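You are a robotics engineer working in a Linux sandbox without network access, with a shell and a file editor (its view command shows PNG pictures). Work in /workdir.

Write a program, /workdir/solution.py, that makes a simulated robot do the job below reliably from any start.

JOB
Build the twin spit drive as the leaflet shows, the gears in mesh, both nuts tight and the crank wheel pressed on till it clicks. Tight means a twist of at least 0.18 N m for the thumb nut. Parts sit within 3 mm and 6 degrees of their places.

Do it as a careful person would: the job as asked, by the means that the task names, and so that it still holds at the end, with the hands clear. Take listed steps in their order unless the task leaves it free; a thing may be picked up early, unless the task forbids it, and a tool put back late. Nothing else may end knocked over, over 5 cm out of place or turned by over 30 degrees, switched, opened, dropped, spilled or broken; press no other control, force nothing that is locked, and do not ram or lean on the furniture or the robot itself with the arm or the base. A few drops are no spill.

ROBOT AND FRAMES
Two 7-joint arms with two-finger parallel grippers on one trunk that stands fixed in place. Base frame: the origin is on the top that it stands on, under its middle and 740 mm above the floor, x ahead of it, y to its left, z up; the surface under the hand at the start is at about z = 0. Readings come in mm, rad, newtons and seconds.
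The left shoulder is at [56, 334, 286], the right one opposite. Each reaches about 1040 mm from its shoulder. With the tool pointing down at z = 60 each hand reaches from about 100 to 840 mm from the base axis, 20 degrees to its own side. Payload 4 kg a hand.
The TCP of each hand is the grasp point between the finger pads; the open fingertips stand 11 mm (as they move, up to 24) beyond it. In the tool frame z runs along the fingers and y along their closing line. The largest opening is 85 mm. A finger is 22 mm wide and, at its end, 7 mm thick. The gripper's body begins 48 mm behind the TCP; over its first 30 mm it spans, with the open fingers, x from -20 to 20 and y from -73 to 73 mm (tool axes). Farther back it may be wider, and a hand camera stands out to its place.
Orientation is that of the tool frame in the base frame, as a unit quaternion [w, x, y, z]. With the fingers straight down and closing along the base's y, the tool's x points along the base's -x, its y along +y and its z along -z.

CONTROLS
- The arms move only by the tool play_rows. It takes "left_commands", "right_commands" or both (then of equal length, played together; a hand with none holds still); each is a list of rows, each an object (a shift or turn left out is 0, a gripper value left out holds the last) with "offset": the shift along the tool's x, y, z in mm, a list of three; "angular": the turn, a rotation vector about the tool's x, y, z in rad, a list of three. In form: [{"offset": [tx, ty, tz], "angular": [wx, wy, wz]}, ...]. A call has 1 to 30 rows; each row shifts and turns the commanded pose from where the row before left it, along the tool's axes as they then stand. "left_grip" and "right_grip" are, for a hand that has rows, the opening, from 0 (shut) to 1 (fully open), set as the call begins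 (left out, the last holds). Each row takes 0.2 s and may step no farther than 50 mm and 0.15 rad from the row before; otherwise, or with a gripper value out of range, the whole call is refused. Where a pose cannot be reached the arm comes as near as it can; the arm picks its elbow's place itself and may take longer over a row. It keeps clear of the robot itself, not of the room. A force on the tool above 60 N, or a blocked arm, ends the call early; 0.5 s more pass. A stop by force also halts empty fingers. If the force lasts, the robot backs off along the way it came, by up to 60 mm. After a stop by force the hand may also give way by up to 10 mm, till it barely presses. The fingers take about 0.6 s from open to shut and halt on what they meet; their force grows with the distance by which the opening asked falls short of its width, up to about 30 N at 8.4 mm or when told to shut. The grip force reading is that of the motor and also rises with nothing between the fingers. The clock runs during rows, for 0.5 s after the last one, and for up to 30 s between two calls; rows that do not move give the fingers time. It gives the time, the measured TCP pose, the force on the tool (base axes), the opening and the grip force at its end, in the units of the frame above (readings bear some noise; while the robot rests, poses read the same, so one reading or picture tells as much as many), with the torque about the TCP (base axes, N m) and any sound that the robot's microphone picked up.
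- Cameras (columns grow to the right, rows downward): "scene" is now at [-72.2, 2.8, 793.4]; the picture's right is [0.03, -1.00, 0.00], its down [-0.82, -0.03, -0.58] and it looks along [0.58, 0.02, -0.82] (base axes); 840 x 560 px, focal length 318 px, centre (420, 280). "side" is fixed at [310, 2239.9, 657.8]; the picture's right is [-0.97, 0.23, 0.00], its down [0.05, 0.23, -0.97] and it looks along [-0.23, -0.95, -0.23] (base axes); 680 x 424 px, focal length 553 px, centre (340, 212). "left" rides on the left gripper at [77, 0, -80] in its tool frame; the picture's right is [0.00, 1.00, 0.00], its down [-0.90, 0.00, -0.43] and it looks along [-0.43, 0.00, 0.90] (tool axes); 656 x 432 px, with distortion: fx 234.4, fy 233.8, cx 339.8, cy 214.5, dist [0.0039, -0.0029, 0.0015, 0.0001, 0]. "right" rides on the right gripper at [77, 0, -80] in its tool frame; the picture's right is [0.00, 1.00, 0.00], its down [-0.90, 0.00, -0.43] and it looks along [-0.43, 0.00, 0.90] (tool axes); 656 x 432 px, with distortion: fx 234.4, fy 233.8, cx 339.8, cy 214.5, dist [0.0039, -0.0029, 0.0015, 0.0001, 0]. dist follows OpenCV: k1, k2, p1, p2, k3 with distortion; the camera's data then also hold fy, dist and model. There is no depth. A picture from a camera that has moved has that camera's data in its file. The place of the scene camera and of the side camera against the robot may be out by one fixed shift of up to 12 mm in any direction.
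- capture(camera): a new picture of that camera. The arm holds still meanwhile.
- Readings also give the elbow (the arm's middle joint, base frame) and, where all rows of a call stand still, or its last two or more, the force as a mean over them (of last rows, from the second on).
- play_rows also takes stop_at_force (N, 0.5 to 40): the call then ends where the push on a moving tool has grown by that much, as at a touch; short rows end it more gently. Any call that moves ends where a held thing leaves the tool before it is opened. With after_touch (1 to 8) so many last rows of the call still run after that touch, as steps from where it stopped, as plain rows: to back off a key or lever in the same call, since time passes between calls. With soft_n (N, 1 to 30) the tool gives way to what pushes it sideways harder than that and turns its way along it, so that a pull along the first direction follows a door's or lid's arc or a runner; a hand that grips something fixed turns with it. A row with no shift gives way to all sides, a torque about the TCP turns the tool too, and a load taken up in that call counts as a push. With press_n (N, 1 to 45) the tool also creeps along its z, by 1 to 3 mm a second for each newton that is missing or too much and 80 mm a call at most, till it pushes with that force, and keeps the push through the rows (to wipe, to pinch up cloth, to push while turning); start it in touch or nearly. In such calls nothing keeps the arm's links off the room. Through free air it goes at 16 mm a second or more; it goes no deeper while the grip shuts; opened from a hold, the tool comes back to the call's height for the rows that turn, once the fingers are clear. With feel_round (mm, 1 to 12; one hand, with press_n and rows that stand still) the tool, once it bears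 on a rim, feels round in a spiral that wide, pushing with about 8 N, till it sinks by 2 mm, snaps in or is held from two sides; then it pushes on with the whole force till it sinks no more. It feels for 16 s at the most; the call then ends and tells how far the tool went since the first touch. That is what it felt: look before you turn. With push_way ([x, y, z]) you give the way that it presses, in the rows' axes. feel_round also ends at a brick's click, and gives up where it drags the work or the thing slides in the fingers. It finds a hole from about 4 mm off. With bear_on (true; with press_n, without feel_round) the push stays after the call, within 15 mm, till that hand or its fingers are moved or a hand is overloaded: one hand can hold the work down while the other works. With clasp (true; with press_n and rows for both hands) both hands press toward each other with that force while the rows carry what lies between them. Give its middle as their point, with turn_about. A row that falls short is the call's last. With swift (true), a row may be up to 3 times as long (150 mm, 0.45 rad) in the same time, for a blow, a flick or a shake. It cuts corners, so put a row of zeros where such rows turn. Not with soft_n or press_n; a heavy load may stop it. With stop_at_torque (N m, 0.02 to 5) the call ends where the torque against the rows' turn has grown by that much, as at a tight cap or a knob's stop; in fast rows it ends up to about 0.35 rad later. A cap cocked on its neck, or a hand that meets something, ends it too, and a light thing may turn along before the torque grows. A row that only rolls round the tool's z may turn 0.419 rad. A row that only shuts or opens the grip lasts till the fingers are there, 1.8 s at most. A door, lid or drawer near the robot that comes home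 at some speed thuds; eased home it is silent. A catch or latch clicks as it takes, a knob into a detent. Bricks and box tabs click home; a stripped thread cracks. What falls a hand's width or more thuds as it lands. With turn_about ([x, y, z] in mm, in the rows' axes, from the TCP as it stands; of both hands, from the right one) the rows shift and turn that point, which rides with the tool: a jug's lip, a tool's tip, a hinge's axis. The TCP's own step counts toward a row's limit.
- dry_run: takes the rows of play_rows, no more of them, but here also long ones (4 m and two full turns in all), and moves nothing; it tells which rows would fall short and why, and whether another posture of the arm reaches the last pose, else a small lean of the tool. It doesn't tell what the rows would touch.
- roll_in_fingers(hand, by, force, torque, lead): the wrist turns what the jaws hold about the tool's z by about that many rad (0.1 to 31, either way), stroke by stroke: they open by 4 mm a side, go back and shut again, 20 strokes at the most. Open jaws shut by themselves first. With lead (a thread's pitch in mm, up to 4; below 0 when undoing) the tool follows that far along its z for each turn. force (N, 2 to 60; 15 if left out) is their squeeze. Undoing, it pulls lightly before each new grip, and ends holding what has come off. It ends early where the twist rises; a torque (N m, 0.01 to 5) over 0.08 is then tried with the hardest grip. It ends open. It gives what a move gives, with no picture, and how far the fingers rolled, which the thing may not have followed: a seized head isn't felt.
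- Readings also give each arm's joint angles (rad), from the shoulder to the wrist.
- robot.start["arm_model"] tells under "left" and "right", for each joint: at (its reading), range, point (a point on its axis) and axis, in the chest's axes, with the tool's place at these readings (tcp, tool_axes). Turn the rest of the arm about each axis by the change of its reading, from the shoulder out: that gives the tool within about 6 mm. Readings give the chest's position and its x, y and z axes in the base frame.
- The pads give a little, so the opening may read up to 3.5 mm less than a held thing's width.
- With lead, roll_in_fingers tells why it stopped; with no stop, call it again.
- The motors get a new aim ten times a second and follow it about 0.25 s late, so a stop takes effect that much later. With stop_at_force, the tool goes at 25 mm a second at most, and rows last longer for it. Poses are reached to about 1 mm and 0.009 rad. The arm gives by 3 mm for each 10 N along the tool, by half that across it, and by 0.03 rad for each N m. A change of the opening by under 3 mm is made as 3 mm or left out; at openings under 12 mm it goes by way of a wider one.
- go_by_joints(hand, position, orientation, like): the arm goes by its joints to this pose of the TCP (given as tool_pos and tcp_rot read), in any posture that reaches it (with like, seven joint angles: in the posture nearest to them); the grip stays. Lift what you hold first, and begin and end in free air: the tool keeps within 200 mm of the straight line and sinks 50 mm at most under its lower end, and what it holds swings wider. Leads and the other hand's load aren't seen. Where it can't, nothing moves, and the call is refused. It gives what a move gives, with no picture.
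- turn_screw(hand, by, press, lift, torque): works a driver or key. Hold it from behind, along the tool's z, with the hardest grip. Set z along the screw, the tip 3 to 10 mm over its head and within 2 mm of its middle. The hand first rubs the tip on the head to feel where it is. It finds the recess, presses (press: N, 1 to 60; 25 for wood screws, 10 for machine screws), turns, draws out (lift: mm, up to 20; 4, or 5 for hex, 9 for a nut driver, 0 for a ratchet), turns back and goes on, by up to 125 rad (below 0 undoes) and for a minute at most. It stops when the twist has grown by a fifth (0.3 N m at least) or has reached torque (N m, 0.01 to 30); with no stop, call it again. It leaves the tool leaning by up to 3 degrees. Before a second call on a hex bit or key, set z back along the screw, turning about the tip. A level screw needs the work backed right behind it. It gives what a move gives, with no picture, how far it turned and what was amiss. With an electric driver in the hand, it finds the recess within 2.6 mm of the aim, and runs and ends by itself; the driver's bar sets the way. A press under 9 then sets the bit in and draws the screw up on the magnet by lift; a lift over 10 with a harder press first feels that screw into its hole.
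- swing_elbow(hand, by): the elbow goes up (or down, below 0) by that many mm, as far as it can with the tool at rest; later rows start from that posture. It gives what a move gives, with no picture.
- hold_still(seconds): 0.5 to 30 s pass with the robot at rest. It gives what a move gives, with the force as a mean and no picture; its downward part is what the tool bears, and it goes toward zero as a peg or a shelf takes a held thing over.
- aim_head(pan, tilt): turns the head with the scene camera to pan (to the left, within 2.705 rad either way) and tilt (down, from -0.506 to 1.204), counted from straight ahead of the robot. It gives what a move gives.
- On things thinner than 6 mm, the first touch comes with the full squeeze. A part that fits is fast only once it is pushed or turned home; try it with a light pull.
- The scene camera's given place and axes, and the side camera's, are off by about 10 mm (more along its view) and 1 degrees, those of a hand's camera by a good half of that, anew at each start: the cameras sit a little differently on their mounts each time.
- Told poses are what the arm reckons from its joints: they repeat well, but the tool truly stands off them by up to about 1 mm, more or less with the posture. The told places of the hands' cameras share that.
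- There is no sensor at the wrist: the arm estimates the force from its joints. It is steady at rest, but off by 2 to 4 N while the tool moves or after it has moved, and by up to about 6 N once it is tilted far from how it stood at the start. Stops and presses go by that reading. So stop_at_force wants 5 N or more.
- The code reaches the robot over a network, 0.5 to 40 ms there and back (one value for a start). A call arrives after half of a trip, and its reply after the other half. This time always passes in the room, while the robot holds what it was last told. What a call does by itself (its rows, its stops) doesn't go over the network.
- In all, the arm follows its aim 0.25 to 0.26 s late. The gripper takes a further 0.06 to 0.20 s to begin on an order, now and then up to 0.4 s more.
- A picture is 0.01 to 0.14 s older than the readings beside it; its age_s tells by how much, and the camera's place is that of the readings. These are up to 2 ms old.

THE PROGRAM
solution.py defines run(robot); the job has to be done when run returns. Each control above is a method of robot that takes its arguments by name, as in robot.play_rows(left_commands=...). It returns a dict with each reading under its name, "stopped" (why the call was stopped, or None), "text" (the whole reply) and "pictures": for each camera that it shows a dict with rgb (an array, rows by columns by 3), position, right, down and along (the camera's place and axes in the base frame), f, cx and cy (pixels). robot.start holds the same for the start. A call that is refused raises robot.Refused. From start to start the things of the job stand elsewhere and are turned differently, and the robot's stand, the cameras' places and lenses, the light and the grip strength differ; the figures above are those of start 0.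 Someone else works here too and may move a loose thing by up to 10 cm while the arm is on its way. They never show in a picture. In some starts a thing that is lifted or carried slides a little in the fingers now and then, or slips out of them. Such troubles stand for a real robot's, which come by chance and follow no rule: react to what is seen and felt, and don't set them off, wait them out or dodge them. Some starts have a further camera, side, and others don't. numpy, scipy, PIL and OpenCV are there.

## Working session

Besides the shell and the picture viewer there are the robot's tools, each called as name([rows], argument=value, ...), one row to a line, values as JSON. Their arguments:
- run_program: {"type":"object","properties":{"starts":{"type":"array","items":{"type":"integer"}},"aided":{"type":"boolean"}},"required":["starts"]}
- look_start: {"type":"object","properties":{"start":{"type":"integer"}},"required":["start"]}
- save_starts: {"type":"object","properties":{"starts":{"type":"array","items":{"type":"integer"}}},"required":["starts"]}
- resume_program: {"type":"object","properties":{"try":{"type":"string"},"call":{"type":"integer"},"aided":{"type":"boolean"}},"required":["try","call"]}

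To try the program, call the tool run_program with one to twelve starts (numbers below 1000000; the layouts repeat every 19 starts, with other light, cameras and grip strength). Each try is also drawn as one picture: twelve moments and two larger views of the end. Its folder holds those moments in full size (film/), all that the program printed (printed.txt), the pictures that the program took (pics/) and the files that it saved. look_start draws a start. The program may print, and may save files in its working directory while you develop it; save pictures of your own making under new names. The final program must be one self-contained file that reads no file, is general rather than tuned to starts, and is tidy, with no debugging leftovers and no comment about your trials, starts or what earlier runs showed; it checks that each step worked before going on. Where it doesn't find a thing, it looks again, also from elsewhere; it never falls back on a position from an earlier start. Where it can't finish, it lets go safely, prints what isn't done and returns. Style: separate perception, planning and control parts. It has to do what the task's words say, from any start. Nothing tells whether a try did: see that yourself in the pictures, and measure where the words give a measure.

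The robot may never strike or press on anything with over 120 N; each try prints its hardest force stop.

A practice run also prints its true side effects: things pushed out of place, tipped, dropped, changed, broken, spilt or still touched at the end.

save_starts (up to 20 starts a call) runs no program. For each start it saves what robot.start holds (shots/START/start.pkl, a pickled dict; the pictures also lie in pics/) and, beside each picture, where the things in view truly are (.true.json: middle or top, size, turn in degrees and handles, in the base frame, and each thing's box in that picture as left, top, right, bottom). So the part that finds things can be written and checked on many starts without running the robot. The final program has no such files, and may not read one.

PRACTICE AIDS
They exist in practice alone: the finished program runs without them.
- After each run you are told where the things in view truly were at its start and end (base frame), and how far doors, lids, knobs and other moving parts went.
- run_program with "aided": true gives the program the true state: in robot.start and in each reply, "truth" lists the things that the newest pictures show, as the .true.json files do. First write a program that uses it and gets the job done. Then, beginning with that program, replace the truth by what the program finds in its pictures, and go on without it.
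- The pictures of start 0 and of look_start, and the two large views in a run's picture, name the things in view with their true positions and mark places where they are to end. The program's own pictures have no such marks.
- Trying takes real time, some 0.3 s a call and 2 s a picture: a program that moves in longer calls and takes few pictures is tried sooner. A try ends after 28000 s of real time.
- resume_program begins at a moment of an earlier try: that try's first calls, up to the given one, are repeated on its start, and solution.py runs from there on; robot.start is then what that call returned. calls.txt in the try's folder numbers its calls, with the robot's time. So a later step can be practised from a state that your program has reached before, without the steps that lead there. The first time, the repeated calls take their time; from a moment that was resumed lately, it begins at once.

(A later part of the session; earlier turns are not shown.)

```bash
cd /workdir && cat src/30_table.py src/40_kinematics.py
```

```text
# ======================================================================================
# Perception: finding and following the loose parts
# ======================================================================================

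CLUTTER_TOP = 70.0      # nothing loose on the table but the leaflet stands higher
LIKELY = 0.17           # the least likeness at which a part counts as found
STILL_THERE = 0.1       # the least at which it counts as seen where it is expected


class Heights:
    """How high the things on the table stand, for each square millimetre. Away from them, clutter is assumed."""
    CORNER, SIZE = np.array([-400, -1000]), (1700, 2000)

    def __init__(self, things, leaflet, work_area):
        self.top, self.grown = np.full(self.SIZE, LEAFLET_SHEET[2, 2], np.float32), {}
        if leaflet is None:
            return
        self.top[:] = CLUTTER_TOP
        steps = [leaflet(box_corners(front - [10, 10, 0], [220, 106, front[2] + 10]))
                 for front in np.linspace(LEAFLET_SHEET[0], LEAFLET_SHEET[3], 28)]
        solids = [work_area * [1, 1, 0]] + steps + [solid for thing in things for solid in thing.solids]
        for corners in sorted(solids, key=lambda c: c[:, 2].max()):
            outline = np.round((corners[:, :2] - self.CORNER)[:, ::-1] * 16).astype(np.int32)
            cv2.fillConvexPoly(self.top, cv2.convexHull(outline), float(corners[:, 2].max()), shift=4)

    def under(self, points, margin):
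        """The greatest height within a margin round each point."""
        if margin not in self.grown:
            disc = cv2.getStructuringElement(cv2.MORPH_ELLIPSE, (2 * margin + 1,) * 2)
            self.grown[margin] = cv2.dilate(self.top, disc)
        cells = np.clip(np.round(points[..., :2] - self.CORNER).astype(int), 0, np.array(self.SIZE) - 1)
        return self.grown[margin][cells[..., 0], cells[..., 1]]

    def room(self, points, margin):
        """How far each set of points stays above the things."""
        return (points[..., 2] - self.under(points, margin)).min(-1)


def leans(*tilts):
    """Rotations that tip the z axis by these many degrees to all sides."""
    return [turn(heading(side) * np.radians(tilt)) for tilt in tilts
            for side in np.linspace(0, 2 * np.pi, 1 + int(25 * np.sin(np.radians(tilt))), endpoint=False)]


def grid_points(xs, ys, zs):
    return np.stack(np.meshgrid(xs, ys, zs), -1).reshape(-1, 3).astype(float)


def rough_poses(views, tints, kind, poses, shifts):
    """Each pose with the shift at which a part's broad edges and its colour suit the views best; the best first."""
    found, shape = [], kind.rough if kind is CRANK else kind.shape
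    for pose in poses:
        middle, score = pose(kind.body), np.zeros(len(shifts))
        for view, tint in zip(views, tints):
            _, pixels, _, normals = drawn_edges(view, shape, pose)
            pixels, (nx, ny) = pixels[::1 + len(pixels) // 90], normals[::1 + len(pixels) // 90].T
            moves = (view.project(middle + shifts) - view.project(middle))[:, None]
            weights = np.column_stack([nx * nx - 0.5 * ny * ny, 3 * nx * ny, ny * ny - 0.5 * nx * nx])
            score += np.einsum("spc,pc", sample(view.grain, pixels + moves), weights) / max(len(pixels), 30)
            inner = view.project(pose(0.85 * kind.rough.corners[::3] + 0.15 * kind.body))
            score += 0.5 * sample(tint, inner + moves).mean(1)
        found.append((score.max(), pose.shifted(shifts[score.argmax()])))
    return [pose for _, pose in sorted(found, key=lambda entry: -entry[0])]


def best_spin(views, kind, pose):
    """The turn about its own axis at which a part's teeth or its knob suit the views best."""
    spins = np.arange(0, kind.period, min(kind.period / 6, 0.15)) if kind.period and kind is not BRIDGE else [0.0]
    return max((pose.spun(wrap(spin, kind.period or 1)) for spin in spins),
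               key=lambda p: agreement([match_edges(v, kind.shape, p, 3) for v in views], p, 2.0))


def likeness(views, tints, thing):
    """How well the views bear a part out: the agreement of its edges times how its colours fill its outline."""
    inner, outer = [], []
    for view, tint in zip(views, tints):
        body, near, far = (view.cover(thing.solids, round(mm * view.scale(thing.centre))) & view.clear for mm in (0, 2, 6))
        inner.append(tint[body > 0])
        outer.append(tint[far > near])
    inner, outer = (np.concatenate(values).sum() / max(sum(map(len, values)), 1) for values in (inner, outer))
    return agreement([match_edges(v, thing.kind.shape, thing.pose, 2) for v in views], thing.pose) * max(inner - outer, 0)


class Table:
    """What is known to stand on the table."""

    def __init__(self):
        self.plate, self.leaflet, self.boards, self.parts = None, None, [], []
        self.last_known = {}

    @property
    def things(self):
        return [self.plate] * (self.plate is not None) + self.boards + self.parts

    def loose(self, kind):
        return [part for part in self.parts if part.kind is kind and not part.fitted]

    def missing(self, kind):
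        return kind.count - sum(part.kind is kind for part in self.parts)

    def spot(self, views):
        """Notes the rough places of the plate, the boards and the leaflet. Returns whether all were seen."""
        plate = spot_plate(views)
        self.boards = [Thing(BRIDGE_BOARD, pose) for pose in spot_boards(views)]
        if plate:
            self.plate, self.leaflet = Thing(PLATE, plate), spot_leaflet(views, plate)
        return self.leaflet is not None and len(self.boards) == 2

    def forget(self, part):
        self.parts.remove(part)
        self.last_known[part.kind] = part.centre

    def heights(self, without=None):
        area = [thing.corners[::4] + 100 * heading(a) for thing in self.things for a in np.arange(8) * np.pi / 4]
        return Heights([thing for thing in self.things if thing is not without], self.leaflet,
                       np.concatenate(area + [np.zeros((0, 3))]))

    def floors(self, kind, centre, ignore=None):
        """The heights of the level faces that a part near there may rest on."""
        tops = [0.0]
        for thing in self.things:
            for prism in thing.kind.shape.solids if thing is not ignore and thing.pose.tilt < 0.05 else ():
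                top = thing.pose(Z * prism.high)[2]
                if prism.radii.max() > 15 and prism.distance(thing.pose.local([*centre[:2], top])) < kind.radius:
                    tops.append(top)
        return [top for top in sorted(tops) if not any(0 < other - top < 2.5 for other in tops)]

    def tint(self, view, kind, ignore=None):
        """How much each pixel looks like that kind of part, rather than like what is known to be there."""
        colours = view.colours
        blue, green = (view.cover([t.solids[0] for t in things]) for things in (self.boards, [self.plate]))
        ground = np.where(blue, colours["blue"], np.where(green, colours["green"], colours["wood"]))
        suits = kind.suits(view)
        if ignore is None:
            known = [solid for part in self.parts for solid in part.solids] + [self.leaflet(LEAFLET_SHEET)]
            suits = suits * (1 - view.cover(known, 1))
        return (suits * (1 - ground) * view.clear).astype(np.float32)

    def find(self, views, kind, area, tumbled=False):
        """Adds the missing parts of a kind that the views show within the outline of some points."""
        while self.missing(kind):
            tints = [self.tint(view, kind) for view in views]
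            found = [self._identify(views, tints, kind, start, tumbled) for start in self._spot(views, tints, kind, area)]
            before = len(self.parts)
            for score, part in sorted(found, key=lambda entry: -entry[0]):
                if score > LIKELY and self.missing(kind) and all(o.distance(part.centre) > 4 for o in self.parts):
                    self.parts.append(part)
            if len(self.parts) == before:
                return

    def _spot(self, views, tints, kind, area):
        """Rough poses of patches with a part's colours and size."""
        paint = dict(zip(views, tints)).get
        grid = TopMap(area.min(0)[:2], area.max(0)[:2], 4 if kind is BRIDGE else 2, 0)
        ground = Heights(self.things, self.leaflet, area).under(grid.points, 0)
        grid.points[..., 2] = cv2.GaussianBlur(ground, (0, 0), 5) + (20 if kind is BRIDGE else kind.body[2])
        layer = grid.blend(views, paint) * grid.within(area)
        if kind is BRIDGE:
            return [pose for pose, _ in grid.rectangles(layer, -layer, (276, 42), 1)]
        reach = 1.2 * kind.radius + 8
        away = norm(np.stack(np.meshgrid(*[np.arange(-(reach // 2), reach // 2 + 1) * 2] * 2), -1))
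        disc, ring = away < 0.85 * kind.radius, (away > reach - 5) & (away < reach)
        scores, found = cv2.filter2D(layer, -1, (disc / disc.sum() - 0.6 * ring / ring.sum()).astype(np.float32)), []
        while len(found) <= self.missing(kind) and scores.max() > 0.15:
            found.append(Pose(grid.points[np.unravel_index(scores.argmax(), scores.shape)]))
            scores[norm((grid.points - found[-1].p)[..., :2]) < kind.radius + 6] = 0
        return found

    def _identify(self, views, tints, kind, start, tumbled):
        """The part of that kind that suits the views best near a rough pose, with its likeness."""
        views, tints = zip(*[(v, t) for v, t in zip(views, tints) if v.shows(start.p)] or zip(views, tints))
        shifts = grid_points(*[np.arange(-10, 11, 2)] * 2, self.floors(kind, start.p) + [20] * (kind is BRIDGE))
        spins = np.arange(3) * kind.period / 3 if kind.teeth else (-0.03, 0, 0.03) if kind is BRIDGE else (0,)
        if kind is BRIDGE:
            tiers = [leans(0), [turn(start.R[:, i] * a) for i, tilts in enumerate(((0.2, 0.4), (0.05, 0.1, 0.16)))
                                for tilt in tilts for a in (tilt, -tilt)]]
        elif kind.reversible:
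            tiers = [leans(0), leans(90)] + [leans(20, 40, 60, 75)] * tumbled
        else:
            tiers = [leans(0), leans(11, 22, 34, 46)] + [leans(60, 75, 90, 105, 120, 135, 150, 180)] * tumbled
        best = (-1.0, None)
        for rank, turns in enumerate(tiers):
            poses = [Pose(start.p - R @ kind.body, R @ start.R).spun(spin) for R in turns for spin in spins]
            poses = [pose.raised(-pose(kind.shape.corners)[:, 2].min()) for pose in poses]
            for pose in rough_poses(views, tints, kind, poses, shifts)[:3 if rank else 1]:
                if kind is CRANK:
                    pose = best_spin(views, kind, fit_shape(views, kind.rough, pose, [2, 2, 1, 0.1, 0.1, 0], (3, 2))[0])
                part = Thing(kind, fit_shape(views, kind.shape, pose, [2, 2, 1, 0.1, 0.1, 0.1])[0])
                score = likeness(views, tints, part) * (1 if part.pose.tilt < 0.1 else 0.88)
                best = max(best, (score, part), key=lambda entry: entry[0])
            if best[0] > 0.42:
                break
        best[1].pose = self._at_rest(views, best[1])
        return best

    def _at_rest(self, views, part):
        """A part's pose, fitted again as it has to lie: on a level face, and upright or on its side if nearly so."""
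        kind, pose, centre = part.kind, part.pose, part.centre
        posed = [axis for axis in (Z, -Z, unit(pose.axis * [1, 1, 0])) if axis @ pose.axis > np.cos(2 / kind.radius ** 0.95)]
        if posed:
            R = turn_onto(pose.axis, posed[0]) @ pose.R
            pose = Pose(centre - R @ kind.body, R)
        lowest = pose(kind.shape.corners)[:, 2].min()
        drop = min((floor - lowest for floor in self.floors(kind, centre, part)), key=abs)
        rests, tilt = abs(drop) < 3.5, 0.0 if posed else 0.05
        return fit_shape(views, kind.shape, pose.raised(drop * rests), [2, 2, 0 if rests else 1.5, tilt, tilt, 0.1],
                         about=Pose(centre))[0]

    def follow(self, view, part):
        """Fits a known loose part to a new view. Returns its likeness, and keeps the old pose if that is poor."""
        known, tint = part.pose, self.tint(view, part.kind, ignore=part)
        part.pose = rough_poses([view], [tint], part.kind, [known], grid_points(*[np.arange(-4, 5)] * 2, 0))[0]
        if known.tilt > 0.01:
            part.pose = fit_shape([view], part.kind.shape, part.pose, [1, 1, 1, 0.04, 0.04, 0.1])[0]
        part.pose = self._at_rest([view], part)
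        score = likeness([view], [tint], part)
        if score < STILL_THERE:
            part.pose = known
        return score

    def follow_plate(self, view, held=()):
        """The plate's pose as a view shows it, which takes out the small error of the arm that holds the camera."""
        pose, score = fit_shape([view.behind(self.parts + list(held))], PLATE.shape, self.plate.pose,
                                [1, 1, 0.7, 0, 0, 0.006], (4, 3, 2, 2))
        return pose if score > 0.2 else self.plate.pose

    def follow_teeth(self, view, held):
        """Brings the turn of the fitted gears up to date."""
        for gear in [part for part in self.parts if part.fitted and part.kind.teeth]:
            views = [view.behind([held] + [part for part in self.parts if part is not gear and part.fitted])]
            start = best_spin(views, gear.kind, gear.pose)
            pose, score = fit_shape(views, gear.kind.shape, start, [0.7, 0.7, 0, 0, 0, 0.1])
            if score > 0.25:
                gear.pose = gear.pose.spun_like(pose)

    def on_post(self, view, kind, home, highest):
        """The part that a view shows on a pin, stud or shaft, up to some way above its home, and its likeness."""
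        tint = self.tint(view, kind, ignore=kind)
        poses = [home.raised(rise) for rise in np.arange(0, highest + 2, 2)]
        parts = [Thing(kind, fit_shape([view], kind.shape, best_spin([view], kind, pose), [0.4, 0.4, 2, 0.02, 0.02, 0.1])[0])
                 for pose in [home] + rough_poses([view], [tint], kind, poses, np.zeros((1, 3)))[:2]]
        return max(((part, likeness([view], [tint], part)) for part in parts), key=lambda entry: entry[1])


def squared_up(kind, held):
    """How a part sits once the pads have closed on it: midway between them and parallel to their faces."""
    level = min(kind.grip_top, max(0.0, held.local([0, 0, fingertip(kind.width) - 5])[2]))
    R = turn_onto(held.axis, held.axis * [1, 0, 1]) @ held.R
    if kind is BRIDGE:
        R = turn_onto(R[:, 1], Y * np.sign(R[1, 1])) @ R
    return Pose(held(Z * level) * [1, 0, 1] - R[:, 2] * level, R)


def find_in_hand(view, kind, held):
    """Where a part sits in the fingers, starting from where it sat. Returns that with its agreement."""
    tool, tint = view.tool, kind.suits(view).astype(np.float32)
    pivot = Pose([0, 0, fingertip(kind.width) - 6])
    slides = grid_points(np.arange(-8, 9), 0, np.arange(-6, 13)) @ tool.R.T
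    swings = [tool @ pivot.nudged([0, 0, 0, 0, angle, 0]) @ pivot.inverse() @ squared_up(kind, held)
              for angle in np.arange(-4, 5) * min(0.1, 4 / kind.radius)]
    give = [2, 0.4, 2, 0.01, min(0.06, 3 / kind.radius), 0.01 if kind is BRIDGE else 0.1 * bool(kind.period)]
    fits = []
    for rank, start in enumerate([swings[4]] + rough_poses([view], [tint], kind, swings, slides)[:2]):
        start = best_spin([view], kind, start) if kind.teeth else start
        axes = np.column_stack([np.cross(tool.R[:, 1], start.axis), tool.R[:, 1], start.axis])
        pose, score = fit_shape([view], kind.shape, start, give, (4, 3, 2, 2), Pose(start(kind.body), axes))
        fits.append((tool.inverse() @ pose, score * (0.9 if rank else 1.0)))
    return max(fits, key=lambda fit: fit[1])
# ======================================================================================
# Planning: the arms' postures, and the room that they need
# ======================================================================================

class ArmModel:
    """Forward and inverse kinematics of one arm, for many postures at once."""

    def __init__(self, model, chest):
        points = chest(np.array(model["point"] + [model["tcp"]]))
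        axes = unit(np.array(model["axis"]) @ chest.R.T)
        tool = chest.R @ np.array(model["tool_axes"]).T
        for i, angle in enumerate(model["at"]):
            back = turn(-axes[i] * angle)
            points[i + 1:] = (points[i + 1:] - points[i]) @ back.T + points[i]
            axes[i + 1:] = axes[i + 1:] @ back.T
            tool = back @ tool
        self.points, self.axes, self.tool = points, axes, turn(turn_vector(tool))
        self.low, self.high = np.array(model["range"]).T
        self.signs = np.sign(axes[:, 1] + axes[:, 2])
        self.shoulder = np.array([*points[0, :2], points[1, 2]])
        self.upper, self.fore, self.hand = np.diff(points[[1, 3, 5, 7], 2])

    def forward(self, q):
        """The joints' points with the TCP last, the joints' axes, and the tool's axes."""
        q = np.atleast_2d(q)
        R = np.broadcast_to(np.eye(3), (len(q), 3, 3))
        points, axes = [np.broadcast_to(self.points[0], (len(q), 3))], []
        for i in range(7):
            axes.append(R @ self.axes[i])
            R = R @ turn(q[:, i, None] * self.axes[i])
            points.append(points[-1] + R @ (self.points[i + 1] - self.points[i]))
        return np.stack(points, 1), np.stack(axes, 1), R @ self.tool

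    def pose(self, q):
        points, _, R = self.forward(q)
        return Pose(points[0, 7], R[0])

    def settle(self, q, p, R, rounds=6):
        """The postures nearest to q that put the tool at p, R, and which of them do so within range."""
        q = np.array(q, float)
        for left in range(rounds, -1, -1):
            points, axes, tool = self.forward(q)
            error = np.concatenate([(p - points[:, 7]) / 300, turn_vector(R @ tool.transpose(0, 2, 1))], 1)
            if not left:
                return q, (norm(error) < 0.004) & (self.margin(q) > 0)
            J = np.concatenate([np.cross(axes, points[:, 7:] - points[:, :7]) / 300, axes], 2)
            step = (J @ np.linalg.solve(J.transpose(0, 2, 1) @ J + 1e-4 * np.eye(6), error[..., None]))[..., 0]
            q += step / np.maximum(1, np.abs(step).max(1, keepdims=True) / 0.4)

    def margin(self, q):
        return np.minimum(q - self.low, self.high - q).min(-1)

    def postures(self, p, R, swivels):
        """All postures for the tool poses p, R with the elbow swung by the swivels from its highest place.
        Returns them with the number of the pose that each belongs to."""
        which = np.repeat(np.arange(len(p)), len(swivels))
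        swivel = np.tile(swivels, len(p))[:, None]
        line = p[which] - self.hand * R[which][:, :, 2] - self.shoulder
        near = norm(line) < self.upper + self.fore - 2
        which, swivel, line = which[near], swivel[near], line[near]
        if not len(which):
            return np.zeros((0, 7)), which
        span, along = norm(line)[:, None], unit(line)
        foot = np.minimum((self.upper ** 2 - self.fore ** 2 + span ** 2) / (2 * span), self.upper - 0.1)
        side = unit(np.cross(Z, along))
        out = np.cos(swivel) * np.cross(along, side) + np.sin(swivel) * side
        elbow = foot * along + np.sqrt(self.upper ** 2 - foot ** 2) * out
        upper, fore = unit(elbow), unit(line - elbow)
        hinge = unit(np.cross(upper, fore))
        bend = np.arccos(np.clip((upper * fore).sum(1), -1, 1))[:, None]
        shoulder = np.stack([np.cross(hinge, upper), hinge, upper], 2)
        wrist = np.stack([np.cross(hinge, fore), hinge, fore], 1) @ R[which] @ self.tool.T
        q = np.concatenate([np.concatenate([a, bend, b], 1)
                            for a in self._ball_angles(shoulder) for b in self._ball_angles(wrist)])
        q, which = wrap(q * self.signs), np.tile(which, 4)
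        fit = self.margin(q) > -0.05
        if not fit.any():
            return np.zeros((0, 7)), which[fit]
        q, ok = self.settle(q[fit], p[which[fit]], R[which[fit]], 4)
        return q[ok], which[fit][ok]

    @staticmethod
    def _ball_angles(R):
        """Both sets of z-y-z angles of rotations."""
        first = np.arctan2(R[:, 1, 2], R[:, 0, 2])
        middle = np.arccos(np.clip(R[:, 2, 2], -1, 1))
        last = np.arctan2(R[:, 2, 1], -R[:, 2, 0])
        return np.stack([first, middle, last], 1), np.stack([first + np.pi, -middle, last + np.pi], 1)
```

```bash
cd /workdir && cat src/41_room.py src/42_plans.py src/43_steps.py
```

```text
def box_points(low, high, spacing):
    """Points on the faces of a box."""
    ticks = [np.linspace(a, b, int(np.ceil((b - a) / spacing)) + 1) for a, b in zip(low, high)]
    grid = np.stack(np.meshgrid(*ticks), -1).reshape(-1, 3)
    return grid[((grid == grid.min(0)) | (grid == grid.max(0))).any(1)]


HAND_POINTS = np.concatenate([box_points(low, high, 14) for low, high in (
    ((-20, -64, -78), (20, 64, -50)), ((-38, -42, -160), (38, 42, -78)), ((-44, -44, -330), (44, 44, -160)),
    ((54, -23, -110), (100, 23, -68)), ((-63, -25, -137), (-36, 25, -88)), ((40, -48, -195), (88, 48, -135)))])
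HAND_BALLS = np.array([[0, 0, -240, 56], [0, 0, -170, 56], [0, 0, -105, 62], [70, 0, -160, 50], [77, 0, -88, 38],
                       [0, 38, -40, 42], [0, -38, -40, 42], [0, 0, 5, 42]], float)
HEAD_POST = np.column_stack([np.linspace([-25, 0, 40], [-75, 0, 820], 12), np.full(12, 55)])


@functools.cache
def finger_points(opening):
    return np.concatenate([box_points(low, high, 3 if high[2] > -10 else 6) for low, high in finger_boxes(opening)])


def placed(points, p, R):
    """Points of the tool frame, for each of many tool poses."""
    return p[:, None] + points @ R.transpose(0, 2, 1)


def arm_balls(model, q):
    """Balls that cover an arm, as centres with the radius last: those of its base, its links and its hand."""
    points, axes, R = model.forward(q)
    shoulder, elbow, wrist = (points[:, i] for i in (1, 3, 5))
    base = np.linspace(shoulder * [1, 1, 0], shoulder, 5, axis=1)[:, 1:]
    links = np.concatenate([np.linspace(shoulder, elbow, 9, axis=1)[:, 1:], np.linspace(elbow, wrist, 6, axis=1)[:, 1:]], 1)
    bulge = 16 * axes[:, [1] * 4 + [3] * 7 + [5] * 2]
    groups = ((base, 58), (np.concatenate([links + bulge, links - bulge], 1), 51),
              (placed(HAND_BALLS[:, :3], points[:, 7], R), HAND_BALLS[:, 3]))
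    return [np.dstack([centres, np.broadcast_to(radii, centres.shape[:2])]) for centres, radii in groups]


def ball_gaps(balls, others):
    """The least gap between each set of balls and some balls that stand still."""
    gaps = (cdist(others[:, :3], balls[..., :3].reshape(-1, 3)) - others[:, 3:]).min(0)
    return (gaps.reshape(balls.shape[:2]) - balls[..., 3]).min(1)


class ArmSpace:
    """Where one arm may go while the other stands still."""
    SWIVELS = np.array([0, -0.4, 0.4, -0.9, 0.9])

    def __init__(self, model, joints, other_balls, heights, leaflet):
        self.model, self.joints, self.heights, self.leaflet = model, np.array(joints, float), heights, leaflet
        self.fixed = np.concatenate([other_balls, HEAD_POST])

    def arm_room(self, q):
        """How far the arm stays from the leaflet, the table, the rest of the robot and itself."""
        base, links, hand = arm_balls(self.model, q)
        own = np.concatenate([base, links[:, 1:6:2]], 1)
        gaps = [ball_gaps(np.concatenate([links, hand], 1), self.fixed), links[..., 0].min(1) + 170,
                (norm(hand[:, :, None, :3] - own[:, None, :, :3]) - hand[..., 3:] - own[:, None, :, 3]).min((1, 2)),
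                (links[..., 2] - links[..., 3]).min(1) - CLUTTER_TOP]
        if self.leaflet is None:
            outer = np.concatenate([links[:, 2:13], links[:, 15:]], 1)
            gaps.append((outer[..., 2] - outer[..., 3]).min(1) - LEAFLET_SHEET[2, 2])
        else:
            gaps.append((leaflet_distance(self.leaflet, links[..., :3]) - links[..., 3]).min(1))
        return np.min(gaps, 0)

    def travel_room(self, q, carried):
        """The room of the arm, and of the hand and what it carries above all that stands on the table."""
        points, _, R = self.model.forward(q)
        moved = placed(np.concatenate([HAND_POINTS[::3], carried]), points[:, 7], R)
        above = np.minimum(self.heights.room(moved, 22) - 8, moved[..., 2].min(1) - CLUTTER_TOP)
        return np.minimum(self.arm_room(q), above)

    def strain(self, q):
        """How awkward postures are: near a limit, stretched out, low in the elbow or near other things."""
        room, margin = self.arm_room(q), self.model.margin(q)
        cost = (3 * ramp(margin, 0.4, 0.1) + 3 * ramp(np.abs(q[:, 3]), 0.7, 0.2) + 2 * ramp(np.abs(q[:, 5]), 0.4, 0.1)
                + 2 * ramp(room, 40, 8) + (700 - self.model.forward(q)[0][:, 3, 2]) / 250)
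        return np.where((room > 8) & (margin > 0.06), cost, np.inf)

    def best_postures(self, p, R, rise):
        """For tool poses that are reached by a straight move from p + rise: the posture there, and its cost."""
        joints, costs = np.zeros((len(p), 7)), np.full(len(p), np.inf)
        q, which = self.model.postures(p, R, self.SWIVELS)
        if len(q):
            above, ok = self.model.settle(q, (p + rise)[which], R[which], 4)
            change = np.abs(above - self.joints)
            cost = np.maximum(self.strain(q), self.strain(above)) + 0.3 * change.max(1) + 0.15 * change[:, :6].sum(1)
            cost[~ok | (np.abs(above - q).max(1) > 0.9)] = np.inf
            for i in np.argsort(-cost):
                joints[which[i]], costs[which[i]] = above[i], cost[i]
        return joints, costs

    def route(self, goal, carried, seed=0):
        """Postures that lead to the goal by straight moves of the joints, or None."""
        ends = np.array([self.joints, goal])
        slack = min(0.0, self.travel_room(ends, carried).min() - 1)
        if not seed and self._passable(*ends, carried, slack):
            return [goal]
        points, _, R = self.model.forward(ends)
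        nodes, chance = [ends], np.random.default_rng(seed)
        for lift in (0, 40, 100, 180, 260):
            raised, _ = self.model.settle(ends, points[:, 7] + lift * Z, R)
            nodes.append(np.linspace(*raised, 5)[(lift == 0):5 - (lift == 0)])
        nodes.append(np.concatenate(nodes)[chance.integers(0, 25, 250)] + chance.normal(0, 0.45, (250, 7)))
        nodes = np.concatenate(nodes)
        usable = (self.model.margin(nodes) > 0.08) & (self.travel_room(nodes, carried) > slack)
        usable[:2] = True
        nodes = nodes[usable][:110]
        lengths = np.abs(nodes[:, None] - nodes).max(2) + 0.1 * norm(nodes[:, None] - nodes) + 0.3
        lengths[0, 1] = lengths[1, 0] = 0
        checked = set()
        for _ in range(600):
            before = dijkstra(lengths, indices=1, return_predecessors=True)[1]
            path = [0]
            while path[-1] not in (1, -9999):
                path.append(before[path[-1]])
            if path[-1] != 1:
                return None
            for a, b in itertools.pairwise(path):
                if (a, b) not in checked and not self._passable(nodes[a], nodes[b], carried, slack):
                    lengths[a, b] = lengths[b, a] = 0
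                    break
                checked.add((a, b))
            else:
                return list(nodes[path[1:]])
        return None

    def _passable(self, a, b, carried, slack):
        q = np.linspace(a, b, int(norm(b - a) / 0.07) + 3)
        tcp = self.model.forward(q)[0][:, 7]
        strays = norm(tcp - np.linspace(tcp[0], tcp[-1], len(q))).max() > 160
        sinks = tcp[:, 2].min() < tcp[[0, -1], 2].min() - 35
        return not strays and not sinks and self.travel_room(q, carried).min() > slack


# ======================================================================================
# Planning: grips, places and views
# ======================================================================================

SPINS = np.linspace(0, 2 * np.pi, 24, endpoint=False)
PITCHES = np.radians([0, 12, -12, 24, -24, 36, -36, 45, -45, 55, 65])
CARRY_HEIGHT = 88.0


@dataclass
class Approach:
    """A tool pose, and the place and posture from which a straight move leads to it."""
    hand: str
    tool: Pose
    hover: Pose
    joints: np.ndarray
    opening: float
    cost: float


@functools.cache
def grips(kind):
    """The ways to hold a kind of part, each as the tool's pose in the part's frame before any spin, with a cost."""
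    found = []
    for pitch, (rank, level), side in itertools.product(PITCHES, enumerate(kind.grip_levels), (-6, 0, 4)):
        if abs(pitch) < (0.3, 0.0, 0.7)[np.sign(side) + 1]:
            continue
        R = pointing_down(0.0, pitch)
        crossing = level + (11 + side) * abs(np.sin(pitch))
        tool = Pose(Z * crossing - R @ [side * np.sign(pitch), 0, fingertip(kind.width)], R)
        contact = min(kind.grip_top - max(crossing, 0), (11 - side) / max(abs(np.sin(pitch)), 1e-6))
        near = tool(np.concatenate([HAND_POINTS, finger_points(round(kind.width + 8))]))
        if contact > 5.5 and kind.shape.distance(near).min() > 1.0:
            found.append((tool, 3 * abs(pitch) + 0.4 * rank + 1.5 * ramp(contact, 11, 5)))
    if kind is SLEEVE:
        across = pointing_down(0.0, np.pi / 2)
        found.append((Pose(kind.body - across @ [0, 0, fingertip(kind.width) - 5], across), 3.0))
    return found


def other(hand):
    return HANDS[1 - HANDS.index(hand)]


def way_out(R):
    """The steepest way up that lies in the plane of the pads, for one or more sets of tool axes."""
    return unit(Z - R[..., 1] * R[..., 2, 1:2])


def wiggle(kind, tool, held, reach):
    """Tool poses that take a held part round two small circles, twist it to and fro, and bring it back."""
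    centre = (tool @ held).p
    twist = 0.11 * kind.period * reach if kind.teeth else reach / 110 * (kind is BRIDGE)
    turns = [(reach * heading(angle), turn(Z * twist * np.sin(1.5 * angle))) for angle in np.arange(24) * np.pi / 6]
    return [Pose(centre + shift + R @ (tool.p - centre), R @ tool.R) for shift, R in turns] + [tool] * 4


def stacked(poses):
    return np.array([pose.p for pose in poses]), np.array([pose.R for pose in poses])


class Planner:
    """Chooses hands, grips and views for the table as it is known. One arm works while the other rests."""

    def __init__(self, models, table, joints):
        """joints(hand) gives an arm's present posture."""
        self.models, self.table, self.joints, self.rests = models, table, joints, {}

    def space(self, hand, heights, other_joints=None):
        balls = arm_balls(self.models[other(hand)], self.rest(other(hand)) if other_joints is None else other_joints)
        return ArmSpace(self.models[hand], self.joints(hand), np.concatenate(balls, 1)[0], heights, self.table.leaflet)

    def rest(self, hand):
        """A posture high up and out to the arm's own side."""
        if hand not in self.rests:
            model = self.models[hand]
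            place = np.array([330, 560 * np.sign(model.shoulder[1]), 370])
            space = ArmSpace(model, self.joints(hand), np.zeros((0, 4)), None, None)
            p, R = stacked([Pose(place, pointing_down(yaw)) for yaw in SPINS])
            joints, costs = space.best_postures(p, R, 0 * p)
            self.rests[hand] = joints[costs.argmin()]
        return self.rests[hand]

    def route(self, hand, goal, carried, seed):
        return self.space(hand, self.table.heights(), self.joints(other(hand))).route(goal, carried, seed)

    def _rate(self, hand, heights, tools, width, openings, lowest):
        """Approaches for tool poses at which the fingers work at that width and open wider on the way.
        lowest: the height of the lowest point of the fingers or of their load at each pose."""
        p, R = stacked(tools)
        ways = way_out(R)
        costs, chosen = np.full(len(p), np.inf), np.zeros(len(p))
        level = np.flatnonzero(ways[:, 2] > 0.88)
        for extra, opening in zip((0.0, 1.2), openings):
            cost = np.full(len(p), np.inf)
            cost[level] = extra + self._finger_cost(heights, p[level], R[level], ways[level], width, opening)
            costs, chosen = np.minimum(costs, cost), np.where(cost < costs, opening, chosen)
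        fit = np.flatnonzero(np.isfinite(costs))
        rise = ways * (np.maximum(CARRY_HEIGHT - lowest, 35) / ways[:, 2].clip(0.5))[:, None]
        for share in (0, 0.5, 1):
            fit = fit[heights.room(placed(HAND_POINTS, p[fit] + share * rise[fit], R[fit]), 10) > 4]
        joints, strain = self.space(hand, heights).best_postures(p[fit], R[fit], rise[fit])
        approaches = [None] * len(p)
        for i, q, more in zip(fit, joints, strain):
            if np.isfinite(more):
                approaches[i] = Approach(hand, tools[i], tools[i].shifted(rise[i]), q, chosen[i], costs[i] + more)
        return approaches

    @staticmethod
    def _finger_cost(heights, p, R, ways, width, opening):
        points = np.concatenate([finger_points(round(w)) for w in (width, opening)])
        points = placed(points[points[:, 2] > -30], p, R)
        sweeps = (0,) if ways[:, 2].min(initial=1) > 0.999 else (0, 12, 28)
        tight, near, wide = (np.min([heights.room(points + s * ways[:, None], margin) for s in sweeps], 0)
                             for margin in (1, 3, 6))
        return np.where(tight > 1.2, 3.0 * (near < 1.2) + 1.0 * (wide < 1.2), np.inf)

    def _setdowns(self, hand, heights, kind, held, seats):
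        """Approaches that bring a part, held in each of several ways, to each of the seats."""
        tools = [seat @ hold.inverse() for hold in held for seat in seats]
        lowest = np.tile([seat.p[2] - 4 for seat in seats], len(held))
        found = self._rate(hand, heights, tools, kind.width, (kind.width + 12, kind.width + 7), lowest)
        return [min(filter(None, found[i:i + len(seats)]), key=lambda a: a.cost, default=None)
                for i in range(0, len(found), len(seats))]

    def place(self, hand, kind, held, seats):
        """The best way to set a held part on one of the seats, or None."""
        return self._setdowns(hand, self.table.heights(), kind, [held], seats)[0]

    def pick(self, thing, seats):
        """The best grip on a part from which it can be set on one of the seats, or None."""
        kind, heights, best = thing.kind, self.table.heights(thing), None
        faces = [thing.pose] + [thing.pose @ kind.flip] * (kind.reversible and thing.pose.tilt > 1.0)
        spins = (0, np.pi) if kind is BRIDGE else SPINS
        for hand in HANDS:
            for steepest, flattest in ((0.01, -1.0), (0.45, 0.01), (np.pi, 0.45)):
                options = [(tool, cost) for tool, cost in grips(kind)
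                           if flattest < np.arccos(np.clip(-tool.R[2, 2], -1, 1)) <= steepest + 1e-6]
                if not options or (best and best.cost < min(cost for _, cost in options)):
                    continue
                setdowns = self._setdowns(hand, heights, kind, [tool.inverse() for tool, _ in options], seats)
                tries = [(face.spun(spin) @ tool, cost + setdown.cost) for (tool, cost), setdown in zip(options, setdowns)
                         if setdown for face in faces for spin in spins]
                tries = [(tool, cost) for tool, cost in tries if tool.R[2, 2] < -0.35]
                if not tries:
                    continue
                lowest = np.full(len(tries), thing.corners[:, 2].min())
                found = self._rate(hand, heights, [tool for tool, _ in tries], kind.width,
                                   (kind.width + 18, kind.width + 10), lowest)
                for approach, (tool, cost) in zip(found, tries):
                    if approach:
                        approach.cost += cost + 1.5 * np.arccos(min(1.0, -tool.R[2, 2])) + 4 * abs(tool.R[2, 1])
                        best = approach if best is None or approach.cost < best.cost else best
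        return best

    def restage(self, thing, seats):
        """A grip on a part, and poses on a free place to leave it in, from which it can be brought to a seat."""
        for place in free_places(self.table, thing.kind, thing)[:5]:
            for poses in resting_poses(thing.kind, place):
                approach = self.pick(thing, poses)
                if approach and self.pick(Thing(thing.kind, poses[0]), seats):
                    return approach, poses
        return None, None

    def touch(self, tools, opening, part):
        """The best of several tool poses for working on a part with empty fingers at that opening, or None."""
        heights = self.table.heights(part)
        lowest = np.array([tool.p[2] - 45 for tool in tools])
        found = [a for hand in HANDS for a in self._rate(hand, heights, tools, opening, (opening,), lowest)]
        return min(filter(None, found), key=lambda a: a.cost, default=None)

    def look(self, cameras, points, distances, used=()):
        """Where one of the hands' cameras sees most of the points, from another side than the used places.
        cameras: a view by each of those hands."""
        heights, centre, best = self.table.heights(), (points.min(0) + points.max(0)) / 2, None
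        tools, costs = [], []
        for yaw, pitch, aside, far in itertools.product(
                SPINS[::2], (0, 0.3, -0.3, -0.6, 0.6), (0, -0.4, 0.4), distances):
            R = pointing_down(yaw, pitch)
            aim = R @ unit([-0.1, aside, 1])
            tools.append(Pose(centre - far * aim - R @ CAMERA_MOUNT.p, R))
            alike = [ramp(norm(aim - unit(centre - eye)), 0.55, 0.15) for eye in used]
            costs.append(4 * (1 + aim[2]) + 0.5 * abs(pitch) + 2.5 * np.log(far / distances[0]) + 4 * sum(alike))
        p, R = stacked(tools)
        hand_points = placed(np.concatenate([HAND_POINTS[::3], finger_points(85)[::9]]), p, R)
        free = np.flatnonzero((heights.room(hand_points, 22) > 20) & (hand_points[..., 2].min(1) > CARRY_HEIGHT))
        for hand, camera in cameras.items():
            cost = np.array([costs[i] + 20 * (1 - camera.would_show(tools[i], points).mean()) for i in free])
            order = np.argsort(cost)[:200]
            chosen = free[order]
            joints, strain = self.space(hand, heights).best_postures(p[chosen], R[chosen], 0 * p[chosen])
            for i, q, total in zip(chosen, joints, cost[order] + strain):
                if np.isfinite(total) and (best is None or total < best.cost):
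                    best = Approach(hand, tools[i], tools[i], q, 85.0, total)
        return best


# ======================================================================================
# Planning: the leaflet's steps
# ======================================================================================

@dataclass(eq=False)
class Seat:
    """A place on the plate, and the kind of part that goes there."""
    kind: Kind
    spot: tuple
    foot: float             # the height of the part's foot once it is home
    entry: float            # the top of the pin, stud or shaft that it goes onto
    rest: float             # how far above its home it comes to rest, before it is screwed or pressed on


SEATS = [Seat(kind, spot, *heights) for kind, spots, *heights in (
    (DRIVE_GEAR, [DRIVE_PIN], PLATE_TOP + 0.5, PIN_TOP, 0.0),
    (SPIT_GEAR, SPIT_PINS, PLATE_TOP + 0.8, PIN_TOP, 0.0),
    (IDLER, IDLER_PINS, PLATE_TOP, PIN_TOP, 0.0),
    (SLEEVE, STUDS, PLATE_TOP, STUD_TOP, 0.0),
    (BRIDGE, [DRIVE_PIN], 40.3, SHAFT_TOP, 0.0),
    (NUT, STUDS, 48.0, STUD_TOP, 8.0),
    (CRANK, [DRIVE_PIN], 53.0, SHAFT_TOP, 1.3)) for spot in spots]


def meshed(gear, kind, place):
    """The pose at a place in which a gear of that kind meshes with a given gear."""
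    bearing = azimuth(place - gear.pose.p)
    phase = gear.kind.teeth * (bearing - gear.pose.yaw)
    return Pose(place, turn(Z * (bearing + np.pi - (np.pi - phase) / kind.teeth)))


def home_pose(table, seat, plate):
    """A part's pose on its seat, and the turn after which it fits again, which is 0 if any turn does.
    A spit gear is turned so that the idler will find room between its teeth and those of the drive gear."""
    kind, pose = seat.kind, plate @ Pose([*seat.spot, seat.foot])
    if kind not in (SPIT_GEAR, IDLER):
        return pose, np.pi * (kind is BRIDGE)
    gears = [part for part in table.parts if part.fitted and part.kind.teeth]
    if kind is SPIT_GEAR:
        pin = min((plate([*pin, PLATE_TOP]) for pin in IDLER_PINS), key=lambda pin: norm(pin - pose.p))
        gears = [Thing(IDLER, meshed(gear, IDLER, pin)) for gear in gears if gear.kind is DRIVE_GEAR]
    turns = [meshed(gear, kind, pose.p) for gear in gears if 35 < norm(gear.pose.p - pose.p) < 55] or [pose]
    return turns[0].spun(wrap(turns[-1].yaw - turns[0].yaw, kind.period) / 2), kind.period


def all_turns(pose, period=0.0):
    return [pose.spun(angle) for angle in (np.arange(0, 2 * np.pi - 0.01, period) if period else SPINS)]


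def free_places(table, kind, without=None):
    """Bare places between the plate and the boards where a part can be set down and taken again; the nearest first."""
    corners = np.concatenate([thing.corners for thing in [table.plate] + table.boards])
    grid = TopMap(corners.min(0)[:2], corners.max(0)[:2], 10, 0)
    heights, points, places = table.heights(without), grid.points[grid.within(corners) > 0], []
    points[:, 2] = heights.under(points, 0)
    rim = points[:, None] + min(kind.radius + 6, 40) * heading(SPINS)
    level = (heights.under(rim, 0).min(1) == points[:, 2]) & (points[:, 2] <= BOARD_TOP)
    for margin in (40, 28, 18):
        bare = points[level & (heights.under(points, min(round(kind.radius) + margin, 80)) == points[:, 2])]
        for point in sorted(bare, key=lambda point: norm(point - table.plate.pose.p)):
            if all(norm(point - place) > 60 for place in places):
                places.append(point)
    return places


def resting_poses(kind, place):
    """Groups of poses in which a part may be left at a place: upright, and a sleeve also on its side."""
    groups = [all_turns(Pose(place))]
    if kind is SLEEVE:
        lying = Pose(Z * kind.radius - X * kind.height / 2, turn(Y * np.pi / 2))
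        groups += [[Pose(place).spun(yaw + half) @ lying for half in (0, np.pi)] for yaw in SPINS[:12:3]]
    return groups
```

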